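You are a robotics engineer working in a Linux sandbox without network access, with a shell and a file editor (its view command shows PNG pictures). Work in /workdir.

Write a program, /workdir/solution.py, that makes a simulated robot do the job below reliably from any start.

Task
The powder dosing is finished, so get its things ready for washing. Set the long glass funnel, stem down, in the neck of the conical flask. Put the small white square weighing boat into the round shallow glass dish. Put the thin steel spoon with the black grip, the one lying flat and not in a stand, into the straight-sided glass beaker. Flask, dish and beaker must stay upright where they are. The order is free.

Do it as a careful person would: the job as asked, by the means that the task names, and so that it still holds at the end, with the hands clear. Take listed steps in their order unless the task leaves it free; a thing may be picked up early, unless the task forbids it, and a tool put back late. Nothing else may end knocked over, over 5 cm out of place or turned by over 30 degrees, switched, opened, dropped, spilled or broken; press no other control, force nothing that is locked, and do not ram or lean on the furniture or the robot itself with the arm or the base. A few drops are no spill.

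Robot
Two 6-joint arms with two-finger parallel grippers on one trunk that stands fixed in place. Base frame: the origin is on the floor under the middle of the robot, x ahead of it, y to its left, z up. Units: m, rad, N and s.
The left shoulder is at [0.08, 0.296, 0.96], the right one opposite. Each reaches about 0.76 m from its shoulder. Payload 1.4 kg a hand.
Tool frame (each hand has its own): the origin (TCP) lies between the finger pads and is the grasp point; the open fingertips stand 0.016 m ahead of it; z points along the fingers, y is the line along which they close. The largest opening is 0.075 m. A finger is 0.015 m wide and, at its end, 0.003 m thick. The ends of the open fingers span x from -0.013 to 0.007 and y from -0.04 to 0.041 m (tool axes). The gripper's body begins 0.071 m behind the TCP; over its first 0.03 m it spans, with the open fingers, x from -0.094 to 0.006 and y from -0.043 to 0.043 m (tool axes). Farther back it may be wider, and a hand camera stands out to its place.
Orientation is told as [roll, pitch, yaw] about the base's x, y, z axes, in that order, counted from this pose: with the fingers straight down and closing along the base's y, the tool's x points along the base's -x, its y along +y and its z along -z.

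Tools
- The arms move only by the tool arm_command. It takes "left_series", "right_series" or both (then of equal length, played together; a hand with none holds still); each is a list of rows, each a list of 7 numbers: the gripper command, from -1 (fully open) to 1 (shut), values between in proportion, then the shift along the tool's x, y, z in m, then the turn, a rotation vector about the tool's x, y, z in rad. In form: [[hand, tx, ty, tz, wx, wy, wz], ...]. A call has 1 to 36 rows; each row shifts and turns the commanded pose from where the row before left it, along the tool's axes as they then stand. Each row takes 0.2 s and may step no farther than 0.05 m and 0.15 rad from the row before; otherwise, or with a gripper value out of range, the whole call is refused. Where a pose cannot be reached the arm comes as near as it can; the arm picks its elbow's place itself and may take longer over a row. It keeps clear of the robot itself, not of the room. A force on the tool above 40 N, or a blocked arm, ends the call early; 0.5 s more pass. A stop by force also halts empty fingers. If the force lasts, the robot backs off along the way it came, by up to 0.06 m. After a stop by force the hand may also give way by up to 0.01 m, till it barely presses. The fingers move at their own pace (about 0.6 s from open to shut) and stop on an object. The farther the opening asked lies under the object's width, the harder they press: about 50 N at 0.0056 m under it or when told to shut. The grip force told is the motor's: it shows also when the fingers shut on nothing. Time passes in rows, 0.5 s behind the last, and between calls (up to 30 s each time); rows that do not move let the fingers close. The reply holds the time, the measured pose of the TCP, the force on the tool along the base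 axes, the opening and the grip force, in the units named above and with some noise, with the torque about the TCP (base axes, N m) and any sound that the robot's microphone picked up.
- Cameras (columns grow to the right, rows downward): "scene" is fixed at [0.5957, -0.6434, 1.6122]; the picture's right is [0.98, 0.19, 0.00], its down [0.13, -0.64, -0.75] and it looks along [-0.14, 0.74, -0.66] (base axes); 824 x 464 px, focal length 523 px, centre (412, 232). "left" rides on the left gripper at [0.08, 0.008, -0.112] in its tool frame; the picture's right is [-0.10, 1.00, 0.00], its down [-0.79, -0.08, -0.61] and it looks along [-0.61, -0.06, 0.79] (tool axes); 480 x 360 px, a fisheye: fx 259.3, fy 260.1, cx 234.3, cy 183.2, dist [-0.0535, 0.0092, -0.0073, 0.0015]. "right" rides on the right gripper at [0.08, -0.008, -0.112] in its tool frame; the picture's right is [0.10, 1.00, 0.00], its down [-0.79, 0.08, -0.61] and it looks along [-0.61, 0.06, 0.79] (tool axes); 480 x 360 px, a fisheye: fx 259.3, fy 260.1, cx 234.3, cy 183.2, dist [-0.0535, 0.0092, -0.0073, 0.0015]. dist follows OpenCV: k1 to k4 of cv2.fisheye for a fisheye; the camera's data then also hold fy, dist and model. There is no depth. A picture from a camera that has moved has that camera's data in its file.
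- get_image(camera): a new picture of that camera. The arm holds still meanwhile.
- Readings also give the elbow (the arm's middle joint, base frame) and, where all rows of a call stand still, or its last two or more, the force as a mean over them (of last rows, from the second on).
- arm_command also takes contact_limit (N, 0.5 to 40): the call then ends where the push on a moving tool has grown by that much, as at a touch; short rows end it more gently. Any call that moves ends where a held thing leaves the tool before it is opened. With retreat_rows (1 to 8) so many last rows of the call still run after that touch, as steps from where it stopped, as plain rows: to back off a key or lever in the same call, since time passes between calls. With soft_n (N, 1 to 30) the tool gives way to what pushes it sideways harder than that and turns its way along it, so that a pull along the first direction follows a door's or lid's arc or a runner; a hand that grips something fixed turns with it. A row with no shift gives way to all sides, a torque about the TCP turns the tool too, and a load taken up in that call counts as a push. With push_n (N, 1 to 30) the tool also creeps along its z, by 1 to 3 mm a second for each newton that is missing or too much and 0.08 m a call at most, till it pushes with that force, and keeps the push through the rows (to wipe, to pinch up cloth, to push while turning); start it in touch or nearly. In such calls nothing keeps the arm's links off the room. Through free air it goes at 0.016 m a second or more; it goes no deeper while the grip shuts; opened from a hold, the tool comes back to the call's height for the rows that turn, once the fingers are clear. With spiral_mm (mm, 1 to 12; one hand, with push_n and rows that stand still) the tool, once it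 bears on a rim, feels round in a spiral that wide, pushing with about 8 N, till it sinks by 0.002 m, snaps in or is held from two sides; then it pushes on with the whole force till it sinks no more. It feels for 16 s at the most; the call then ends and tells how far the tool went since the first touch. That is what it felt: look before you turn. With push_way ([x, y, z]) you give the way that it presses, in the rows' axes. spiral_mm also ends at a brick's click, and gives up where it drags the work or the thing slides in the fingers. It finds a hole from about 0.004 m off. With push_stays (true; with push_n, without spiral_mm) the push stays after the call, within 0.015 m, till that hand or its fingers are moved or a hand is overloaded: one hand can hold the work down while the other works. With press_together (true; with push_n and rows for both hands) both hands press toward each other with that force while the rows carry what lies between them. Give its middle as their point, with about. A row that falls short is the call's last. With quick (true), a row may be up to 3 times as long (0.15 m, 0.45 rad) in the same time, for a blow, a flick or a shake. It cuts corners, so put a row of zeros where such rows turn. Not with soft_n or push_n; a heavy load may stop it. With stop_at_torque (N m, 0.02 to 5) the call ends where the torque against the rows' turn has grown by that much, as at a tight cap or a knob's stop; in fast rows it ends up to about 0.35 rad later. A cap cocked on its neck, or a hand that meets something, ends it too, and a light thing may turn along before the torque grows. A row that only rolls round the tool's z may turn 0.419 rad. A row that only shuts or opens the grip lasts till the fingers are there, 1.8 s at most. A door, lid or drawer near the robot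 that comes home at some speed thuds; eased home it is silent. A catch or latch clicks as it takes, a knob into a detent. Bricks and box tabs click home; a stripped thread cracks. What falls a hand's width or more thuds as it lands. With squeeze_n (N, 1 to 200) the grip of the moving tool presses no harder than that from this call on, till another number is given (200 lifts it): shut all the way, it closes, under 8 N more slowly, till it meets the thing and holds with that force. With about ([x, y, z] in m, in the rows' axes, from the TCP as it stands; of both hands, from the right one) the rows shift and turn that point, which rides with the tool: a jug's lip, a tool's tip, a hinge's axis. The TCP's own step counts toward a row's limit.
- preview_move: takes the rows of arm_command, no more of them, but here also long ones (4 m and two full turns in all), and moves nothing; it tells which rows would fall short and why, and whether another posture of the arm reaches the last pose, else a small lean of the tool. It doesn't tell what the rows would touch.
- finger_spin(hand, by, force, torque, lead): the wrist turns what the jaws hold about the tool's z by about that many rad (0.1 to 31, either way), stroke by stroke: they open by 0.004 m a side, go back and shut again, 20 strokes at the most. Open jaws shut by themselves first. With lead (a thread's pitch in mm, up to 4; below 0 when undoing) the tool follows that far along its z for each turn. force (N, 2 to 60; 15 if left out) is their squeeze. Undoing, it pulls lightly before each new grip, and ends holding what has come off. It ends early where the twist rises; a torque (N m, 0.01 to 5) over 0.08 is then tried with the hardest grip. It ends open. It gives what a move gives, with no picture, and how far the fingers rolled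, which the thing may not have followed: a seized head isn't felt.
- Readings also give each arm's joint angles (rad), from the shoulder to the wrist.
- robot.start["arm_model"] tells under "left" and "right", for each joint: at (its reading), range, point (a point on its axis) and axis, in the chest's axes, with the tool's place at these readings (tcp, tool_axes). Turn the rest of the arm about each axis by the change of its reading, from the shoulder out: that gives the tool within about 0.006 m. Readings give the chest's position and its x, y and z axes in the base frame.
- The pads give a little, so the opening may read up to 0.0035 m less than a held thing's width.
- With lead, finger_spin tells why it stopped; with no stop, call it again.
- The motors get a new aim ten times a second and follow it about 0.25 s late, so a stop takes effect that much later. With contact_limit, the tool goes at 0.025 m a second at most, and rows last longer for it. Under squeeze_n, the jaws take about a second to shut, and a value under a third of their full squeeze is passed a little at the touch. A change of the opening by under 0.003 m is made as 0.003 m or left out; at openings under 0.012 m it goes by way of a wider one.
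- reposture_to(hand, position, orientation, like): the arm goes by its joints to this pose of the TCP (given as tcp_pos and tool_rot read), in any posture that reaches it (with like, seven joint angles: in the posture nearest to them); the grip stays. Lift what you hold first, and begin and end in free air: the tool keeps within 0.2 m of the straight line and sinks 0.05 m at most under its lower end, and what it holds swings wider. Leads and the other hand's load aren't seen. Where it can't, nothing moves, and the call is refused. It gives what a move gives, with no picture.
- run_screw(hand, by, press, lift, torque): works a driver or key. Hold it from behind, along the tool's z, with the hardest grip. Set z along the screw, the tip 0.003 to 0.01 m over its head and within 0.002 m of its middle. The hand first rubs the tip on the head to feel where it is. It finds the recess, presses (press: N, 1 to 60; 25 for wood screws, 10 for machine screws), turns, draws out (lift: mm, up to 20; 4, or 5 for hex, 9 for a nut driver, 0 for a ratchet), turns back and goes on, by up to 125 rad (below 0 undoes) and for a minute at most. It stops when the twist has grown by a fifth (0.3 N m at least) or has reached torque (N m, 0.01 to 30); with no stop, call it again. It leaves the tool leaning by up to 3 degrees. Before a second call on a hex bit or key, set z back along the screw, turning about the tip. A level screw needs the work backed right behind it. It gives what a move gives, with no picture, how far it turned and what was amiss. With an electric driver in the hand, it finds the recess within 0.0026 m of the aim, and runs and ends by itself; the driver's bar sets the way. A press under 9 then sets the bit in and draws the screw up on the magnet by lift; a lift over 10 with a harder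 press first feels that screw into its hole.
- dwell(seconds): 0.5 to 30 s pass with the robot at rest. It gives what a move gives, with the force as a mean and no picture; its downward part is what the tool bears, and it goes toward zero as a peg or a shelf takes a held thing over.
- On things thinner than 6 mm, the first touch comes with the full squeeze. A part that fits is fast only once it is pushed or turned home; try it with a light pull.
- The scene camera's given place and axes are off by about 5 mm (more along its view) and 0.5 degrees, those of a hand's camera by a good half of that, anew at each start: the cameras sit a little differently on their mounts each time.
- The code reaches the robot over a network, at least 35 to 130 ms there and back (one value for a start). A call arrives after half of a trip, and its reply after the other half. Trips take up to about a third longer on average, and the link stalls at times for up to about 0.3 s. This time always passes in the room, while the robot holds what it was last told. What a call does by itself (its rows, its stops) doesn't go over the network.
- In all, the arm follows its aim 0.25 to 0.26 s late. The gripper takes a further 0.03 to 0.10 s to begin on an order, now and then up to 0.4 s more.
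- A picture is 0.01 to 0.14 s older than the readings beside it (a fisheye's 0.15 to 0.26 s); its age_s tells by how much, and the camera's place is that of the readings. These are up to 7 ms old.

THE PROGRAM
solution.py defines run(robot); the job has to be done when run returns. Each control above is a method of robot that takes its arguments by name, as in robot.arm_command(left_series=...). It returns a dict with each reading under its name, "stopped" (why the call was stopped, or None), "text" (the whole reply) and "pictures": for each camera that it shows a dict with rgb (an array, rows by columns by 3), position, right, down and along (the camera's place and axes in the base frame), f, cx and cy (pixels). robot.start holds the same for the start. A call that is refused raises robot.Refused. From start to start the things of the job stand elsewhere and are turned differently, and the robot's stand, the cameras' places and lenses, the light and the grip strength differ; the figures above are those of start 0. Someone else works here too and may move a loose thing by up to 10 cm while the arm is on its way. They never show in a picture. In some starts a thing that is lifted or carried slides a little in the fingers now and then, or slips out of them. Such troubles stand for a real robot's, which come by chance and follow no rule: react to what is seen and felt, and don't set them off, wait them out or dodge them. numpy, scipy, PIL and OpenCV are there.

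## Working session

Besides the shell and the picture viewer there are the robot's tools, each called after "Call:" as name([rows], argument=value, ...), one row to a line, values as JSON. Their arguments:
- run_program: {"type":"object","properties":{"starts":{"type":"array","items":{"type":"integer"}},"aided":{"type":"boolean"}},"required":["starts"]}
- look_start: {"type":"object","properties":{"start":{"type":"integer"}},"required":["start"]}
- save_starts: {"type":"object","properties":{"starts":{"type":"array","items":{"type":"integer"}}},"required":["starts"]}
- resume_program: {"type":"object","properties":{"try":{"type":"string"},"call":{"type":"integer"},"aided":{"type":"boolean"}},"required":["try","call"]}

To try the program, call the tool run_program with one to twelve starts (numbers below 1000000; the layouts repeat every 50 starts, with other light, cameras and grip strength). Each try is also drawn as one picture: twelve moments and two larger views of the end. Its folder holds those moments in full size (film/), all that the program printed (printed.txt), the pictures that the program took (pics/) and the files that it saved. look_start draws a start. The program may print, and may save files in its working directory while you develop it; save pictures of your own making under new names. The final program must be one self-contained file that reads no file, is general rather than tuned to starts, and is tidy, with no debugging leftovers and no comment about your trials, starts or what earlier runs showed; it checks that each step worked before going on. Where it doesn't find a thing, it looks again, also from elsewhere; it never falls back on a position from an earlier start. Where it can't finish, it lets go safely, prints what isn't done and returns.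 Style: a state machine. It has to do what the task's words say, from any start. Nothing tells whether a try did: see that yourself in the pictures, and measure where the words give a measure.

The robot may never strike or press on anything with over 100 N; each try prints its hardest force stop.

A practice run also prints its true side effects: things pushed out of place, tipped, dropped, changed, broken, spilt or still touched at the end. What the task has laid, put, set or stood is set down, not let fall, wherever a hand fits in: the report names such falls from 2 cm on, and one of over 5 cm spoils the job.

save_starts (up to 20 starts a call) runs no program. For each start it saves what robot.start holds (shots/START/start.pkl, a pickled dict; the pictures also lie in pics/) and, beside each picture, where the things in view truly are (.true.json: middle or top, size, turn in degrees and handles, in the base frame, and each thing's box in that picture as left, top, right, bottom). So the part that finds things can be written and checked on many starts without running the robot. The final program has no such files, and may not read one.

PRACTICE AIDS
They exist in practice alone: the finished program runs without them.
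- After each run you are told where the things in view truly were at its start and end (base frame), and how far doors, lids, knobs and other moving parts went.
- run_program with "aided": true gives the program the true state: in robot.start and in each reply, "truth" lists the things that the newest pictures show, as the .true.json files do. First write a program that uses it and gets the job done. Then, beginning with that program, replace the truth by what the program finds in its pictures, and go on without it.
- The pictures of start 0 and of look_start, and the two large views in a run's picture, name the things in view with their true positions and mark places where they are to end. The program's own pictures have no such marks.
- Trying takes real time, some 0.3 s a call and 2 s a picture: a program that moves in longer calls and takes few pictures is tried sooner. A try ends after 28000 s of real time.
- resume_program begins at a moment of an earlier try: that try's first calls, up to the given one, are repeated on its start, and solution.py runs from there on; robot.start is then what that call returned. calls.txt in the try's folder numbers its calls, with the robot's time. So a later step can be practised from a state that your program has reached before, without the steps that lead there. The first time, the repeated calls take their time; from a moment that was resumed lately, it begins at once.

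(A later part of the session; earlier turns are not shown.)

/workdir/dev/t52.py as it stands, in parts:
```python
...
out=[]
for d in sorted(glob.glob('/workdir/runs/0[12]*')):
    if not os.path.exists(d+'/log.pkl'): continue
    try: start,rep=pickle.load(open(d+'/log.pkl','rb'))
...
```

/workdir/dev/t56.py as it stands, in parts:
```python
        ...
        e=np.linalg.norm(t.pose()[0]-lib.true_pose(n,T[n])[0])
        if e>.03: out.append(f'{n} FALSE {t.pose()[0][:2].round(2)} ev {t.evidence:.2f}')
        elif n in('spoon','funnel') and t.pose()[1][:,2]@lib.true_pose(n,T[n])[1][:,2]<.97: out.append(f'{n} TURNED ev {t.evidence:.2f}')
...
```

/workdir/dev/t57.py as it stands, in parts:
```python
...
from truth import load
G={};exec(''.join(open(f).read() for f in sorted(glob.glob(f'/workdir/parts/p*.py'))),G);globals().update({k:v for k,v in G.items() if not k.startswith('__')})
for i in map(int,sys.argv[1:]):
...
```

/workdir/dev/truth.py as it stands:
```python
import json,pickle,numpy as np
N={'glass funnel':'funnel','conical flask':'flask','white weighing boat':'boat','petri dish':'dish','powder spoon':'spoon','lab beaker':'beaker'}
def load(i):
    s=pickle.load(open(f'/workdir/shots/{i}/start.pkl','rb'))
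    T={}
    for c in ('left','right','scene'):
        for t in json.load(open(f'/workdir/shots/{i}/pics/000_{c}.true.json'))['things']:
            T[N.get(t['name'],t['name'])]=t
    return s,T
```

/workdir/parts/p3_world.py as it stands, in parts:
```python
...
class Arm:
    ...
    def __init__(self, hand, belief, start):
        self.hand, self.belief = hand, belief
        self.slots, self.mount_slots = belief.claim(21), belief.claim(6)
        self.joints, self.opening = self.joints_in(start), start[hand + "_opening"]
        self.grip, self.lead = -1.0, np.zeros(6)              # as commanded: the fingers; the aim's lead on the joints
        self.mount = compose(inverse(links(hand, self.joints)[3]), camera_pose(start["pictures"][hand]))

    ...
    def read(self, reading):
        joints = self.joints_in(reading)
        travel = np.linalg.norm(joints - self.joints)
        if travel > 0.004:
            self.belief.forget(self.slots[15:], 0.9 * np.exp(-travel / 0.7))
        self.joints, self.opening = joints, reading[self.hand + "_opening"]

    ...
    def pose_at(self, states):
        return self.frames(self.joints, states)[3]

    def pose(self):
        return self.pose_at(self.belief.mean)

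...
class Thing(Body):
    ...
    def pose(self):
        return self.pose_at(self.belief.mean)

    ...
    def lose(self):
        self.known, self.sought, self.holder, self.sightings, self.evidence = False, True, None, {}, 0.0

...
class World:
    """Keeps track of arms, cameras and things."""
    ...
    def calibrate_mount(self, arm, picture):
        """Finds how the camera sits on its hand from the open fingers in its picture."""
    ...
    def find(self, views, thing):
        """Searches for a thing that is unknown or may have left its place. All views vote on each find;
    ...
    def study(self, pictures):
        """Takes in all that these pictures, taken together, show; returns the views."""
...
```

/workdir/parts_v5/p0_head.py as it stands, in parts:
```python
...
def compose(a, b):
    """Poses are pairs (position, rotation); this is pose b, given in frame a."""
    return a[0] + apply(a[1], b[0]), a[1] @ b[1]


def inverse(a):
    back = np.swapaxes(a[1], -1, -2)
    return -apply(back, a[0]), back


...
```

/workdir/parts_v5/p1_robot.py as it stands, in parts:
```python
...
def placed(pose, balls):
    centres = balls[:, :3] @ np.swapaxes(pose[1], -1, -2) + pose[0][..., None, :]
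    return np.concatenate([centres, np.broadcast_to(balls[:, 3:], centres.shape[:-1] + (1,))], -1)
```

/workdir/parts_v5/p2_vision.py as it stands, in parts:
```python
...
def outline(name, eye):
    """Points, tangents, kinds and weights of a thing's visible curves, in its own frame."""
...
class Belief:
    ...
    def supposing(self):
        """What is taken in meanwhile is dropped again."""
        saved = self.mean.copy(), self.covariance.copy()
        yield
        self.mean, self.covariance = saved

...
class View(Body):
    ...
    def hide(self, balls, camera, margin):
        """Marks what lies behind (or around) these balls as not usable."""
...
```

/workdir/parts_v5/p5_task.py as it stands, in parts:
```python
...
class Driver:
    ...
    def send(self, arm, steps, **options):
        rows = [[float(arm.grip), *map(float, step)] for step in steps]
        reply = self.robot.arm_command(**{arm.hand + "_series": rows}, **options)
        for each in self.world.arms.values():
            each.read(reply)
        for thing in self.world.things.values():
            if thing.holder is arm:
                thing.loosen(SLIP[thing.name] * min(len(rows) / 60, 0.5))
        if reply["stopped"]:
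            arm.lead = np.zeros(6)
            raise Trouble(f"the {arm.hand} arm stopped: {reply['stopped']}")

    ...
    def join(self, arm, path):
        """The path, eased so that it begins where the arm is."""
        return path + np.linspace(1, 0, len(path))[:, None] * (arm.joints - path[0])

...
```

```bash
cd /workdir/dev; cat > t58.py <<'EOF'
"""false finds when the true thing is blanked out, first three-view look of recorded runs"""
import sys,os,glob,pickle,cv2,numpy as np
cv2.setNumThreads(1)
G={};exec(''.join(open(f).read() for f in sorted(glob.glob(f'/workdir/parts/p*.py'))),G);globals().update({k:v for k,v in G.items() if not k.startswith('__')})
LOG=[];G['PRINT']=lambda *a:LOG.append(a)
for name in sys.argv[1:]:
    d='/workdir/runs/'+name
    if not os.path.exists(d+'/log.pkl'): continue
    start,rep=pickle.load(open(d+'/log.pkl','rb'))
    class R: pass
    R.start=start;W=World(R);W.study({'scene':start['pictures']['scene']})
    for a in W.arms.values(): W.calibrate_mount(a,start['pictures'][a.hand])
    pics={}
    for k,a,x in rep:
        if k=='arm_command':
            if pics: break
            for arm in W.arms.values(): arm.read(x)
        else:
            if a['camera'] in pics: break
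            p=x['pictures'][a['camera']];p['rgb']=cv2.imdecode(p['rgb'],1);pics[a['camera']]=p
    views=W.study(pics);out=[]
    for n,t in W.things.items():
        if not t.known: out.append(n+' unknown');continue
        saved=[v.usable.copy() for v in views];p=t.pose();shape=t.shape
        for v in views:
            eye=v.pose_at(W.belief.mean);pts=outline(shape,compose(inverse(p),eye)[0])[0]
            v.hide(placed(p,np.c_[pts,np.full(len(pts),.008)]),eye,0)
        keep=dict(t.__dict__);LOG.clear()
        with W.belief.supposing():
            t.lose();W.find(views,t)
            if t.known: out.append(f'{n} FALSE {t.pose()[0][:2].round(2)} '+str([(l[2][0],l[3],l[5]) for l in LOG if np.abs(l[4]-t.pose()[0][:2]).max()<.03]))
            else:
                c=[sorted(l[5].values())[-2] for l in LOG if len(l[5])>1]
                if c and max(c)>.03: out.append(f'{n} near {max(c):.2f}')
        t.__dict__.update(keep)
        for v,s in zip(views,saved): v.usable=s
    print(name,out,flush=True)
EOF
ls ../runs | grep -E '^(026|027|034)' > /tmp/l.txt; wc -l /tmp/l.txt; (head -17 /tmp/l.txt | xargs python t58.py > /tmp/a1.txt 2>&1 &) ; tail -n +18 /tmp/l.txt | xargs python t58.py > /tmp/a2.txt 2>&1; sleep 20; cat /tmp/a1.txt /tmp/a2.txt | cut -c1-330
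```

```text
34 /tmp/l.txt
Still running in the background as job /tmp/bash_jobs.1000/96499acf0240 (pid 12924).
```

```bash
cat /tmp/a1.txt /tmp/a2.txt | cut -c1-330; uptime
```

```text
026_start62 []
026_start63 []
026_start64 ["funnel FALSE [ 0.84 -0.13] [('r', np.float64(0.37), {'r': 0.16, 's': -0.12, 'l': -0.21})]"]
026_start65 []
026_start66 ['flask near 0.05', "spoon FALSE [0.74 0.23] [('s', np.float64(0.44), {'s': 0.06, 'l': -0.14, 'r': 0.03}), ('s', np.float64(0.45), {'s': 0.07, 'l': -0.19, 'r': 0.01})]"]
026_start67 []
026_start68 []
026_start69 ['boat unknown']
026_start70 []
026_start71 ['boat near 0.04']
026_start72 []
026_start73 ["boat FALSE [0.48 0.17] [('l', np.float64(0.35), {'l': 0.22, 's': -0.11, 'r': 0.02})]"]
027_start58 []
027_start74 ['boat near 0.07']
027_start75 []
027_start78 []
027_start79 []
027_start80 ['boat near 0.05']
027_start81 []
027_start82 ["funnel FALSE [ 0.89 -0.08] [('r', np.float64(0.34), {'r': 0.14, 's': -0.11})]"]
027_start83 []
027_start84 ["spoon FALSE [0.9  0.08] [('l', np.float64(0.46), {'l': 0.02, 's': 0.04, 'r': -0.03}), ('r', np.float64(0.39), {'r': 0.02, 's': -0.04, 'l': 0.0})]"]
034_start101 []
034_start113 []
034_start114 ['spoon FALSE [0.79 0.29] []', "boat FALSE [ 0.86 -0.33] [('s', np.float64(0.42), {'s': 0.24, 'l': -0.34, 'r': -0.22})]"]
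034_start115 []
034_start126 ["funnel FALSE [ 0.91 -0.08] [('r', np.float64(0.38), {'r': 0.16, 's': -0.02, 'l': -0.14})]", 'spoon near 0.05']
034_start127 ['flask near 0.08']
034_start159 []
 22:05:54 up 11:55,  0 users,  load average: 2.27, 2.21, 1.74
```

```bash
cd /workdir/dev; pkill -f t58.py; cat /tmp/a1.txt /tmp/a2.txt | wc -l; python smoke.py 162 2>&1 | tail -8 | cut -c1-200
```

```text
30
The boat is in the dish.
The spoon is in the beaker.
The funnel is in the flask.
162 t 117 elbow 0.78 real 7
```

Call:
run_program(starts=[162,165,174,133,130,139,182,119,129,158,185,160], aided=true)

```text
start 162: the program ran to its end; ended at 229 s after 135 calls; force stops 0; side effects: none; picture: runs/035_start162/film.png
truly, at the start (base frame, m): glass funnel middle [0.495, 0.0, 0.934], turned 180.0 degrees; conical flask middle [0.701, 0.006, 0.982], turned 127.0 degrees; white weighing boat middle [0.578, 0.221, 0.915], turned -170.0 degrees; petri dish middle [0.479, 0.219, 0.917], turned 13.0 degrees; powder spoon middle [0.46, -0.2, 0.924], turned -179.0 degrees; lab beaker middle [0.577, -0.306, 0.957], turned -98.0 degrees; balance front door middle [0.642, 0.42, 1.099], slid to 0.0 (shut 0.0, open 0.16); balance power key middle [0.677, 0.245, 0.959], slid to -0.0 (shut 0.0, open 0.002); balance tare key middle [0.717, 0.245, 0.959], slid to -0.0 (shut 0.0, open 0.002); analytical balance middle [0.737, 0.392, 1.072], turned -90.0 degrees
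truly, at the end (base frame, m): glass funnel middle [0.7, 0.007, 1.029], turned 176.0 degrees; conical flask middle [0.701, 0.006, 0.982], turned 127.0 degrees; white weighing boat middle [0.48, 0.22, 0.919], turned 170.0 degrees; petri dish middle [0.479, 0.219, 0.917], turned 13.0 degrees; powder spoon middle [0.579, -0.31, 0.974], turned 149.0 degrees; lab beaker middle [0.577, -0.306, 0.957], turned -98.0 degrees; balance front door middle [0.642, 0.42, 1.099], slid to 0.0 (shut 0.0, open 0.16); balance power key middle [0.677, 0.245, 0.959], slid to -0.0 (shut 0.0, open 0.002); acrylic cabinet door middle [0.708, -0.382, 1.163], turned to 0.0 degrees (shut 0.0, open 100.0); balance tare key middle [0.717, 0.245, 0.959], slid to -0.0 (shut 0.0, open 0.002)
truly, parts that move: balance front door slides from 0 (shut) to 160 (open) mm: 0 at the start, 0 to 0 on the way, 0 at the end; balance power key slides from 0 (shut) to 2 (open) mm: -0 at the start, -0 to -0 on the way, -0 at the end; balance tare key slides from 0 (shut) to 2 (open) mm: -0 at the start, -0 to -0 on the way, -0 at the end; acrylic cabinet door turns from 0 (shut) to 100 (open) degrees: 0 at the start, 0 to 0 on the way, 0 at the end; balance calibrate key slides from 0 (shut) to 2 (open) mm: -0 at the start, -0 to -0 on the way, -0 at the end; balance print key slides from 0 (shut) to 2 (open) mm: -0 at the start, -0 to -0 on the way, -0 at the end; weighing pan slides from 0 (shut) to 3 (open) mm: 0 at the start, 0 to 0 on the way, 0 at the end; balance far door slides from 0 (shut) to 160 (open) mm: 0 at the start, 0 to 0 on the way, 0 at the end
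The boat is in the dish.
The spoon is in the beaker.
The funnel is in the flask.

start 165: the program ran to its end; ended at 223 s after 133 calls; force stops 0; side effects: none; picture: runs/035_start165/film.png
truly, at the start (base frame, m): glass funnel middle [0.545, -0.1, 0.934], turned 180.0 degrees; conical flask middle [0.753, -0.189, 0.982], turned 97.0 degrees; white weighing boat middle [0.434, 0.203, 0.915], turned -95.0 degrees; petri dish middle [0.481, 0.021, 0.917], turned -21.0 degrees; powder spoon middle [0.51, -0.3, 0.924], turned -179.0 degrees; lab beaker middle [0.612, -0.374, 0.957], turned -75.0 degrees; balance power key middle [0.727, 0.145, 0.959], slid to -0.0 (shut 0.0, open 0.002)
truly, at the end (base frame, m): glass funnel middle [0.748, -0.189, 1.031], turned 134.0 degrees; conical flask middle [0.753, -0.19, 0.982], turned 97.0 degrees; white weighing boat middle [0.482, 0.019, 0.919], turned -122.0 degrees; petri dish middle [0.481, 0.021, 0.917], turned -21.0 degrees; powder spoon middle [0.61, -0.375, 0.972], turned 165.0 degrees; lab beaker middle [0.612, -0.374, 0.957], turned -75.0 degrees; balance front door middle [0.692, 0.32, 1.099], slid to 0.0 (shut 0.0, open 0.16)
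truly, parts that move: balance power key slides from 0 (shut) to 2 (open) mm: -0 at the start, -0 to -0 on the way, -0 at the end; balance front door slides from 0 (shut) to 160 (open) mm: 0 at the start, 0 to 0 on the way, 0 at the end; balance tare key slides from 0 (shut) to 2 (open) mm: -0 at the start, -0 to -0 on the way, -0 at the end; weighing pan slides from 0 (shut) to 3 (open) mm: 0 at the start, 0 to 0 on the way, 0 at the end; balance calibrate key slides from 0 (shut) to 2 (open) mm: -0 at the start, -0 to -0 on the way, -0 at the end; balance print key slides from 0 (shut) to 2 (open) mm: -0 at the start, -0 to -0 on the way, -0 at the end; acrylic cabinet door turns from 0 (shut) to 100 (open) degrees: 0 at the start, 0 to 0 on the way, 0 at the end; lower acrylic tray slides from 0 (shut) to 170 (open) mm: 0 at the start, 0 to 0 on the way, 0 at the end
The boat is in the dish.
The spoon is in the beaker.
The funnel is in the flask.

start 174: the program ran to its end; ended at 254 s after 156 calls; force stops 0; side effects: none; picture: runs/035_start174/film.png
truly, at the start (base frame, m): glass funnel middle [0.545, 0.05, 0.934], turned 180.0 degrees; conical flask middle [0.748, -0.021, 0.982], turned -65.0 degrees; white weighing boat middle [0.424, 0.227, 0.915], turned -151.0 degrees; petri dish middle [0.607, 0.322, 0.917], turned 99.0 degrees; powder spoon middle [0.51, -0.15, 0.924], turned -179.0 degrees; lab beaker middle [0.653, -0.294, 0.957], turned -39.0 degrees; balance power key middle [0.727, 0.295, 0.959], slid to -0.0 (shut 0.0, open 0.002)
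truly, at the end (base frame, m): glass funnel middle [0.755, -0.018, 1.032], turned 138.0 degrees; conical flask middle [0.748, -0.021, 0.982], turned -66.0 degrees; white weighing boat middle [0.604, 0.32, 0.919], turned -178.0 degrees; petri dish middle [0.607, 0.322, 0.917], turned 99.0 degrees; powder spoon middle [0.652, -0.296, 0.972], turned 171.0 degrees; lab beaker middle [0.653, -0.294, 0.957], turned -39.0 degrees; balance front door middle [0.692, 0.47, 1.099], slid to 0.0 (shut 0.0, open 0.16)
truly, parts that move: balance power key slides from 0 (shut) to 2 (open) mm: -0 at the start, -0 to -0 on the way, -0 at the end; balance front door slides from 0 (shut) to 160 (open) mm: 0 at the start, 0 to 0 on the way, 0 at the end; balance tare key slides from 0 (shut) to 2 (open) mm: -0 at the start, -0 to -0 on the way, -0 at the end; balance calibrate key slides from 0 (shut) to 2 (open) mm: -0 at the start, -0 to -0 on the way, -0 at the end; balance print key slides from 0 (shut) to 2 (open) mm: -0 at the start, -0 to -0 on the way, -0 at the end; weighing pan slides from 0 (shut) to 3 (open) mm: 0 at the start, 0 to 0 on the way, 0 at the end; balance far door slides from 0 (shut) to 160 (open) mm: 0 at the start, 0 to 0 on the way, 0 at the end; acrylic cabinet door turns from 0 (shut) to 100 (open) degrees: 0 at the start, 0 to 0 on the way, 0 at the end
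Could not take hold of the thing: the boat is not between the fingers
The boat is in the dish.
The spoon is in the beaker.
The funnel is in the flask.

start 133: the program ran to its end; ended at 257 s after 147 calls; force stops 0; side effects: none; picture: runs/035_start133/film.png
truly, at the start (base frame, m): glass funnel middle [0.495, 0.0, 0.934], turned 180.0 degrees; conical flask middle [0.724, -0.068, 0.982], turned -140.0 degrees; white weighing boat middle [0.574, 0.308, 0.915], turned -136.0 degrees; petri dish middle [0.421, 0.102, 0.917], turned 89.0 degrees; powder spoon middle [0.46, -0.2, 0.924], turned -179.0 degrees; lab beaker middle [0.518, -0.316, 0.957], turned 69.0 degrees; balance front door middle [0.642, 0.42, 1.099], slid to 0.0 (shut 0.0, open 0.16); balance power key middle [0.677, 0.245, 0.959], slid to -0.0 (shut 0.0, open 0.002); analytical balance middle [0.737, 0.392, 1.072], turned -90.0 degrees; glass vial middle [0.737, 0.428, 1.034], turned -90.0 degrees
truly, at the end (base frame, m): glass funnel middle [0.724, -0.068, 1.029], turned 155.0 degrees; conical flask middle [0.724, -0.068, 0.982], turned -139.0 degrees; white weighing boat middle [0.419, 0.102, 0.919], turned 151.0 degrees; petri dish middle [0.421, 0.102, 0.917], turned 89.0 degrees; powder spoon middle [0.523, -0.317, 0.974], turned 179.0 degrees; lab beaker middle [0.518, -0.316, 0.957], turned 69.0 degrees; balance front door middle [0.642, 0.42, 1.099], slid to 0.0 (shut 0.0, open 0.16); acrylic cabinet door middle [0.708, -0.382, 1.163], turned to 0.0 degrees (shut 0.0, open 100.0)
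truly, parts that move: balance front door slides from 0 (shut) to 160 (open) mm: 0 at the start, 0 to 0 on the way, 0 at the end; balance power key slides from 0 (shut) to 2 (open) mm: -0 at the start, -0 to -0 on the way, -0 at the end; acrylic cabinet door turns from 0 (shut) to 100 (open) degrees: 0 at the start, 0 to 0 on the way, 0 at the end; weighing pan slides from 0 (shut) to 3 (open) mm: 0 at the start, 0 to 0 on the way, 0 at the end; balance far door slides from 0 (shut) to 160 (open) mm: 0 at the start, 0 to 0 on the way, 0 at the end; balance tare key slides from 0 (shut) to 2 (open) mm: -0 at the start, -0 to -0 on the way, -0 at the end; balance calibrate key slides from 0 (shut) to 2 (open) mm: -0 at the start, -0 to -0 on the way, -0 at the end; balance print key slides from 0 (shut) to 2 (open) mm: -0 at the start, -0 to -0 on the way, -0 at the end
The boat is in the dish.
The spoon is in the beaker.
The funnel is in the flask.

start 130: the program ran to its end; ended at 220 s after 123 calls; force stops 0; side effects: none; picture: runs/035_start130/film.png
truly, at the start (base frame, m): glass funnel middle [0.495, 0.05, 0.934], turned 180.0 degrees; conical flask middle [0.602, -0.129, 0.982], turned -157.0 degrees; white weighing boat middle [0.474, 0.37, 0.915], turned 123.0 degrees; petri dish middle [0.608, 0.185, 0.917], turned 179.0 degrees; powder spoon middle [0.46, -0.15, 0.924], turned -179.0 degrees; lab beaker middle [0.595, -0.325, 0.957], turned -83.0 degrees; balance power key middle [0.677, 0.295, 0.959], slid to -0.0 (shut 0.0, open 0.002); balance front door middle [0.642, 0.47, 1.099], slid to 0.0 (shut 0.0, open 0.16); balance tare key middle [0.717, 0.295, 0.959], slid to -0.0 (shut 0.0, open 0.002)
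truly, at the end (base frame, m): glass funnel middle [0.598, -0.132, 1.032], turned 142.0 degrees; conical flask middle [0.603, -0.127, 0.982], turned -158.0 degrees; white weighing boat middle [0.607, 0.184, 0.919], turned 76.0 degrees; petri dish middle [0.608, 0.185, 0.917], turned 179.0 degrees; powder spoon middle [0.593, -0.325, 0.972], turned 136.0 degrees; lab beaker middle [0.595, -0.325, 0.957], turned -83.0 degrees; balance front door middle [0.642, 0.47, 1.099], slid to 0.0 (shut 0.0, open 0.16); balance power key middle [0.677, 0.295, 0.959], slid to -0.0 (shut 0.0, open 0.002); acrylic cabinet door middle [0.708, -0.332, 1.163], turned to 0.0 degrees (shut 0.0, open 100.0)
truly, parts that move: balance power key slides from 0 (shut) to 2 (open) mm: -0 at the start, -0 to -0 on the way, -0 at the end; balance front door slides from 0 (shut) to 160 (open) mm: 0 at the start, 0 to 0 on the way, 0 at the end; balance tare key slides from 0 (shut) to 2 (open) mm: -0 at the start, -0 to -0 on the way, -0 at the end; acrylic cabinet door turns from 0 (shut) to 100 (open) degrees: 0 at the start, 0 to 0 on the way, 0 at the end; weighing pan slides from 0 (shut) to 3 (open) mm: 0 at the start, 0 to 0 on the way, 0 at the end; balance calibrate key slides from 0 (shut) to 2 (open) mm: -0 at the start, -0 to -0 on the way, -0 at the end; balance print key slides from 0 (shut) to 2 (open) mm: -0 at the start, -0 to -0 on the way, -0 at the end; balance far door slides from 0 (shut) to 160 (open) mm: 0 at the start, 0 to 0 on the way, 0 at the end
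The boat is in the dish.
The spoon is in the beaker.
The funnel is in the flask.

start 139: the program ran to its end; ended at 282 s after 143 calls; force stops 0; side effects: none; picture: runs/035_start139/film.png
truly, at the start (base frame, m): glass funnel middle [0.495, 0.05, 0.934], turned 180.0 degrees; conical flask middle [0.691, 0.018, 0.982], turned -101.0 degrees; white weighing boat middle [0.441, 0.402, 0.915], turned -172.0 degrees; petri dish middle [0.561, 0.214, 0.917], turned 13.0 degrees; powder spoon middle [0.46, -0.15, 0.924], turned -179.0 degrees; lab beaker middle [0.639, -0.257, 0.957], turned 4.0 degrees; balance power key middle [0.677, 0.295, 0.959], slid to -0.0 (shut 0.0, open 0.002); balance front door middle [0.642, 0.47, 1.099], slid to 0.0 (shut 0.0, open 0.16); balance tare key middle [0.717, 0.295, 0.959], slid to -0.0 (shut 0.0, open 0.002)
truly, at the end (base frame, m): glass funnel middle [0.689, 0.018, 1.029], turned -140.0 degrees; conical flask middle [0.691, 0.02, 0.982], turned -102.0 degrees; white weighing boat middle [0.562, 0.217, 0.919], turned 174.0 degrees; petri dish middle [0.561, 0.214, 0.917], turned 13.0 degrees; powder spoon middle [0.639, -0.257, 0.972], turned -175.0 degrees; lab beaker middle [0.639, -0.257, 0.957], turned 4.0 degrees; balance front door middle [0.642, 0.47, 1.099], slid to 0.0 (shut 0.0, open 0.16); balance power key middle [0.677, 0.295, 0.959], slid to -0.0 (shut 0.0, open 0.002); acrylic cabinet door middle [0.708, -0.332, 1.163], turned to 0.0 degrees (shut 0.0, open 100.0); balance tare key middle [0.717, 0.295, 0.959], slid to -0.0 (shut 0.0, open 0.002)
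truly, parts that move: balance power key slides from 0 (shut) to 2 (open) mm: -0 at the start, -0 to -0 on the way, -0 at the end; balance front door slides from 0 (shut) to 160 (open) mm: 0 at the start, 0 to 0 on the way, 0 at the end; balance tare key slides from 0 (shut) to 2 (open) mm: -0 at the start, -0 to -0 on the way, -0 at the end; acrylic cabinet door turns from 0 (shut) to 100 (open) degrees: 0 at the start, 0 to 0 on the way, 0 at the end; weighing pan slides from 0 (shut) to 3 (open) mm: 0 at the start, 0 to 0 on the way, 0 at the end; balance calibrate key slides from 0 (shut) to 2 (open) mm: -0 at the start, -0 to -0 on the way, -0 at the end; balance print key slides from 0 (shut) to 2 (open) mm: -0 at the start, -0 to -0 on the way, -0 at the end; balance far door slides from 0 (shut) to 160 (open) mm: 0 at the start, 0 to 0 on the way, 0 at the end
Could not bring the thing over its vessel: the left arm stopped: stopped in row 14 (left hand): the held thing left the tool; the commanded pose is now the measured one
Could not bring the thing over its vessel: the left arm stopped: stopped in row 10 (left hand): the held thing left the tool; the commanded pose is now the measured one
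The boat is in the dish.
The spoon is in the beaker.
The funnel is in the flask.

start 182: the program ran to its end; ended at 254 s after 142 calls; force stops 0; side effects: none; picture: runs/035_start182/film.png
truly, at the start (base frame, m): glass funnel middle [0.495, 0.1, 0.934], turned 180.0 degrees; conical flask middle [0.703, 0.047, 0.982], turned 78.0 degrees; white weighing boat middle [0.565, 0.339, 0.915], turned -141.0 degrees; petri dish middle [0.594, 0.223, 0.917], turned -155.0 degrees; powder spoon middle [0.46, -0.1, 0.924], turned -179.0 degrees; lab beaker middle [0.526, -0.194, 0.957], turned 49.0 degrees; balance front door middle [0.642, 0.52, 1.099], slid to 0.0 (shut 0.0, open 0.16)
truly, at the end (base frame, m): glass funnel middle [0.703, 0.047, 1.029], turned 139.0 degrees; conical flask middle [0.703, 0.047, 0.982], turned 78.0 degrees; white weighing boat middle [0.595, 0.22, 0.919], turned 172.0 degrees; petri dish middle [0.594, 0.223, 0.917], turned -155.0 degrees; powder spoon middle [0.528, -0.198, 0.972], turned -158.0 degrees; lab beaker middle [0.526, -0.194, 0.957], turned 49.0 degrees; acrylic cabinet door middle [0.708, -0.282, 1.163], turned to 0.0 degrees (shut 0.0, open 100.0); balance front door middle [0.642, 0.52, 1.099], slid to 0.0 (shut 0.0, open 0.16)
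truly, parts that move: balance front door slides from 0 (shut) to 160 (open) mm: 0 at the start, 0 to 0 on the way, 0 at the end; acrylic cabinet door turns from 0 (shut) to 100 (open) degrees: 0 at the start, 0 to 0 on the way, 0 at the end; weighing pan slides from 0 (shut) to 3 (open) mm: 0 at the start, 0 to 0 on the way, 0 at the end; balance far door slides from 0 (shut) to 160 (open) mm: 0 at the start, 0 to 0 on the way, 0 at the end; balance power key slides from 0 (shut) to 2 (open) mm: -0 at the start, -0 to -0 on the way, -0 at the end; balance tare key slides from 0 (shut) to 2 (open) mm: -0 at the start, -0 to -0 on the way, -0 at the end; balance calibrate key slides from 0 (shut) to 2 (open) mm: -0 at the start, -0 to -0 on the way, -0 at the end; balance print key slides from 0 (shut) to 2 (open) mm: -0 at the start, -0 to -0 on the way, -0 at the end
Could not lift the thing: the left arm stopped: stopped in row 8 (left hand): the held thing left the tool; the commanded pose is now the measured one
The boat is in the dish.
The spoon is in the beaker.
The funnel is in the flask.

start 119: the program ran to its end; ended at 204 s after 120 calls; force stops 0; side effects: none; picture: runs/035_start119/film.png
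truly, at the start (base frame, m): glass funnel middle [0.495, -0.05, 0.934], turned 180.0 degrees; conical flask middle [0.685, -0.089, 0.982], turned 178.0 degrees; white weighing boat middle [0.583, 0.292, 0.915], turned -168.0 degrees; petri dish middle [0.445, 0.137, 0.917], turned 102.0 degrees; powder spoon middle [0.46, -0.25, 0.924], turned -179.0 degrees; lab beaker middle [0.61, -0.398, 0.957], turned -161.0 degrees; balance front door middle [0.642, 0.37, 1.099], slid to 0.0 (shut 0.0, open 0.16); balance power key middle [0.677, 0.195, 0.959], slid to -0.0 (shut 0.0, open 0.002); analytical balance cord middle [0.578, 0.602, 0.919]; analytical balance middle [0.737, 0.342, 1.072], turned -90.0 degrees; glass vial middle [0.737, 0.378, 1.034], turned -90.0 degrees; weighing pan middle [0.737, 0.379, 0.998], slid to 0.0 (shut 0.0, open 0.003)
truly, at the end (base frame, m): glass funnel middle [0.684, -0.088, 1.029], turned 147.0 degrees; conical flask middle [0.684, -0.088, 0.982], turned 178.0 degrees; white weighing boat middle [0.443, 0.135, 0.919], turned 158.0 degrees; petri dish middle [0.445, 0.137, 0.917], turned 102.0 degrees; powder spoon middle [0.606, -0.397, 0.971], turned 165.0 degrees; lab beaker middle [0.609, -0.398, 0.957], turned -161.0 degrees; balance front door middle [0.642, 0.37, 1.099], slid to 0.0 (shut 0.0, open 0.16); acrylic cabinet door middle [0.708, -0.432, 1.163], turned to 0.0 degrees (shut 0.0, open 100.0); glass vial middle [0.737, 0.378, 1.034], turned -90.0 degrees
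truly, parts that move: balance front door slides from 0 (shut) to 160 (open) mm: 0 at the start, 0 to 0 on the way, 0 at the end; balance power key slides from 0 (shut) to 2 (open) mm: -0 at the start, -0 to -0 on the way, -0 at the end; weighing pan slides from 0 (shut) to 3 (open) mm: 0 at the start, 0 to 0 on the way, 0 at the end; acrylic cabinet door turns from 0 (shut) to 100 (open) degrees: 0 at the start, 0 to 0 on the way, 0 at the end; balance far door slides from 0 (shut) to 160 (open) mm: 0 at the start, 0 to 0 on the way, 0 at the end; balance tare key slides from 0 (shut) to 2 (open) mm: -0 at the start, -0 to -0 on the way, -0 at the end; balance calibrate key slides from 0 (shut) to 2 (open) mm: -0 at the start, -0 to -0 on the way, -0 at the end; lower acrylic tray slides from 0 (shut) to 170 (open) mm: 0 at the start, 0 to 0 on the way, 0 at the end
The boat is in the dish.
The spoon is in the beaker.
The funnel is in the flask.

start 129: the program ran to its end; ended at 225 s after 122 calls; force stops 0; side effects: none; picture: runs/035_start129/film.png
truly, at the start (base frame, m): glass funnel middle [0.495, 0.05, 0.934], turned 180.0 degrees; conical flask middle [0.581, -0.063, 0.982], turned 74.0 degrees; white weighing boat middle [0.527, 0.417, 0.915], turned 51.0 degrees; petri dish middle [0.494, 0.285, 0.917], turned -15.0 degrees; powder spoon middle [0.46, -0.15, 0.924], turned -179.0 degrees; lab beaker middle [0.59, -0.201, 0.957], turned -74.0 degrees; balance power key middle [0.677, 0.295, 0.959], slid to -0.0 (shut 0.0, open 0.002); balance front door middle [0.642, 0.47, 1.099], slid to 0.0 (shut 0.0, open 0.16)
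truly, at the end (base frame, m): glass funnel middle [0.583, -0.069, 1.032], turned 144.0 degrees; conical flask middle [0.581, -0.063, 0.982], turned 74.0 degrees; white weighing boat middle [0.496, 0.284, 0.919], turned 88.0 degrees; petri dish middle [0.494, 0.285, 0.917], turned -15.0 degrees; powder spoon middle [0.585, -0.196, 0.972], turned -134.0 degrees; lab beaker middle [0.59, -0.201, 0.957], turned -74.0 degrees; balance front door middle [0.642, 0.47, 1.099], slid to 0.0 (shut 0.0, open 0.16); acrylic cabinet door middle [0.708, -0.332, 1.163], turned to 0.0 degrees (shut 0.0, open 100.0)
truly, parts that move: balance power key slides from 0 (shut) to 2 (open) mm: -0 at the start, -0 to -0 on the way, -0 at the end; balance front door slides from 0 (shut) to 160 (open) mm: 0 at the start, 0 to 0 on the way, 0 at the end; acrylic cabinet door turns from 0 (shut) to 100 (open) degrees: 0 at the start, 0 to 0 on the way, 0 at the end; weighing pan slides from 0 (shut) to 3 (open) mm: 0 at the start, 0 to 0 on the way, 0 at the end; balance far door slides from 0 (shut) to 160 (open) mm: 0 at the start, 0 to 0 on the way, 0 at the end; lower acrylic tray slides from 0 (shut) to 170 (open) mm: 0 at the start, 0 to 0 on the way, 0 at the end; balance tare key slides from 0 (shut) to 2 (open) mm: -0 at the start, -0 to -0 on the way, -0 at the end; balance calibrate key slides from 0 (shut) to 2 (open) mm: -0 at the start, -0 to -0 on the way, -0 at the end
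The boat is in the dish.
The spoon is in the beaker.
The funnel is in the flask.

start 158: the program ran to its end; ended at 207 s after 116 calls; force stops 0; side effects: none; picture: runs/035_start158/film.png
truly, at the start (base frame, m): glass funnel middle [0.495, 0.05, 0.934], turned 180.0 degrees; conical flask middle [0.647, -0.067, 0.982], turned -164.0 degrees; white weighing boat middle [0.562, 0.27, 0.915], turned -143.0 degrees; petri dish middle [0.453, 0.262, 0.917], turned -9.0 degrees; powder spoon middle [0.46, -0.15, 0.924], turned -179.0 degrees; lab beaker middle [0.625, -0.196, 0.957], turned -20.0 degrees; balance power key middle [0.677, 0.295, 0.959], slid to -0.0 (shut 0.0, open 0.002); balance front door middle [0.642, 0.47, 1.099], slid to 0.0 (shut 0.0, open 0.16); balance tare key middle [0.717, 0.295, 0.959], slid to -0.0 (shut 0.0, open 0.002)
truly, at the end (base frame, m): glass funnel middle [0.727, -0.069, 1.029], turned 156.0 degrees; conical flask middle [0.727, -0.069, 0.982], turned -165.0 degrees; white weighing boat middle [0.452, 0.263, 0.919], turned 175.0 degrees; petri dish middle [0.453, 0.262, 0.917], turned -9.0 degrees; powder spoon middle [0.625, -0.198, 0.972], turned -170.0 degrees; lab beaker middle [0.625, -0.196, 0.957], turned -20.0 degrees; balance front door middle [0.642, 0.47, 1.099], slid to 0.0 (shut 0.0, open 0.16); balance power key middle [0.677, 0.295, 0.959], slid to -0.0 (shut 0.0, open 0.002); acrylic cabinet door middle [0.708, -0.332, 1.163], turned to 0.0 degrees (shut 0.0, open 100.0); balance tare key middle [0.717, 0.295, 0.959], slid to -0.0 (shut 0.0, open 0.002)
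truly, parts that move: balance power key slides from 0 (shut) to 2 (open) mm: -0 at the start, -0 to -0 on the way, -0 at the end; balance front door slides from 0 (shut) to 160 (open) mm: 0 at the start, 0 to 0 on the way, 0 at the end; balance tare key slides from 0 (shut) to 2 (open) mm: -0 at the start, -0 to -0 on the way, -0 at the end; acrylic cabinet door turns from 0 (shut) to 100 (open) degrees: 0 at the start, 0 to 0 on the way, 0 at the end; weighing pan slides from 0 (shut) to 3 (open) mm: 0 at the start, 0 to 0 on the way, 0 at the end; balance far door slides from 0 (shut) to 160 (open) mm: 0 at the start, 0 to 0 on the way, 0 at the end; balance calibrate key slides from 0 (shut) to 2 (open) mm: -0 at the start, -0 to -0 on the way, -0 at the end; lower acrylic tray slides from 0 (shut) to 170 (open) mm: 0 at the start, 0 to 0 on the way, 0 at the end
The boat is in the dish.
The spoon is in the beaker.
The funnel is in the flask.

start 185: the program ran to its end; ended at 207 s after 117 calls; force stops 0; side effects: none; picture: runs/035_start185/film.png
truly, at the start (base frame, m): glass funnel middle [0.495, 0.05, 0.934], turned 180.0 degrees; conical flask middle [0.529, -0.059, 0.982], turned 5.0 degrees; white weighing boat middle [0.39, 0.241, 0.915], turned 15.0 degrees; petri dish middle [0.526, 0.228, 0.917], turned -18.0 degrees; powder spoon middle [0.46, -0.15, 0.924], turned -179.0 degrees; lab beaker middle [0.625, -0.201, 0.957], turned 35.0 degrees; balance power key middle [0.677, 0.295, 0.959], slid to -0.0 (shut 0.0, open 0.002); balance front door middle [0.642, 0.47, 1.099], slid to 0.0 (shut 0.0, open 0.16); balance tare key middle [0.717, 0.295, 0.959], slid to -0.0 (shut 0.0, open 0.002)
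truly, at the end (base frame, m): glass funnel middle [0.537, -0.063, 1.032], turned 142.0 degrees; conical flask middle [0.529, -0.059, 0.982], turned 5.0 degrees; white weighing boat middle [0.526, 0.227, 0.919], turned -9.0 degrees; petri dish middle [0.526, 0.228, 0.917], turned -19.0 degrees; powder spoon middle [0.627, -0.202, 0.972], turned -115.0 degrees; lab beaker middle [0.625, -0.201, 0.957], turned 35.0 degrees; balance front door middle [0.642, 0.47, 1.099], slid to 0.0 (shut 0.0, open 0.16); acrylic cabinet door middle [0.708, -0.332, 1.163], turned to 0.0 degrees (shut 0.0, open 100.0)
truly, parts that move: balance power key slides from 0 (shut) to 2 (open) mm: -0 at the start, -0 to -0 on the way, -0 at the end; balance front door slides from 0 (shut) to 160 (open) mm: 0 at the start, 0 to 0 on the way, 0 at the end; balance tare key slides from 0 (shut) to 2 (open) mm: -0 at the start, -0 to -0 on the way, -0 at the end; acrylic cabinet door turns from 0 (shut) to 100 (open) degrees: 0 at the start, 0 to 0 on the way, 0 at the end; weighing pan slides from 0 (shut) to 3 (open) mm: 0 at the start, 0 to 0 on the way, 0 at the end; balance far door slides from 0 (shut) to 160 (open) mm: 0 at the start, 0 to 0 on the way, 0 at the end; lower acrylic tray slides from 0 (shut) to 170 (open) mm: 0 at the start, 0 to 0 on the way, 0 at the end; middle acrylic tray slides from 0 (shut) to 170 (open) mm: 0 at the start, 0 to 0 on the way, 0 at the end
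The boat is in the dish.
The spoon is in the beaker.
The funnel is in the flask.

start 160: the program ran to its end; ended at 278 s after 165 calls; force stops 0; side effects: none; picture: runs/035_start160/film.png
truly, at the start (base frame, m): glass funnel middle [0.495, 0.0, 0.934], turned 180.0 degrees; conical flask middle [0.7, -0.015, 0.982], turned 172.0 degrees; white weighing boat middle [0.533, 0.319, 0.915], turned 165.0 degrees; petri dish middle [0.642, 0.118, 0.917], turned -4.0 degrees; powder spoon middle [0.46, -0.2, 0.924], turned -179.0 degrees; lab beaker middle [0.623, -0.127, 0.957], turned -53.0 degrees; balance front door middle [0.642, 0.42, 1.099], slid to 0.0 (shut 0.0, open 0.16); analytical balance middle [0.737, 0.392, 1.072], turned -90.0 degrees
truly, at the end (base frame, m): glass funnel middle [0.707, -0.02, 1.032], turned 158.0 degrees; conical flask middle [0.7, -0.015, 0.982], turned 172.0 degrees; white weighing boat middle [0.643, 0.117, 0.919], turned 163.0 degrees; petri dish middle [0.642, 0.118, 0.917], turned -4.0 degrees; powder spoon middle [0.622, -0.13, 0.972], turned -167.0 degrees; lab beaker middle [0.623, -0.127, 0.957], turned -53.0 degrees; balance front door middle [0.642, 0.42, 1.099], slid to 0.0 (shut 0.0, open 0.16); acrylic cabinet door middle [0.708, -0.382, 1.163], turned to 0.0 degrees (shut 0.0, open 100.0)
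truly, parts that move: balance front door slides from 0 (shut) to 160 (open) mm: 0 at the start, 0 to 0 on the way, 0 at the end; acrylic cabinet door turns from 0 (shut) to 100 (open) degrees: 0 at the start, 0 to 0 on the way, 0 at the end; weighing pan slides from 0 (shut) to 3 (open) mm: 0 at the start, 0 to 0 on the way, 0 at the end; balance far door slides from 0 (shut) to 160 (open) mm: 0 at the start, 0 to 0 on the way, 0 at the end; balance power key slides from 0 (shut) to 2 (open) mm: -0 at the start, -0 to -0 on the way, -0 at the end; balance tare key slides from 0 (shut) to 2 (open) mm: -0 at the start, -0 to -0 on the way, -0 at the end; balance calibrate key slides from 0 (shut) to 2 (open) mm: -0 at the start, -0 to -0 on the way, -0 at the end; balance print key slides from 0 (shut) to 2 (open) mm: -0 at the start, -0 to -0 on the way, -0 at the end
Could not lift the thing: the left arm stopped: stopped in row 5 (left hand): the held thing left the tool; the commanded pose is now the measured one
The boat is in the dish.
The spoon is in the beaker.
The funnel is in the flask.
```

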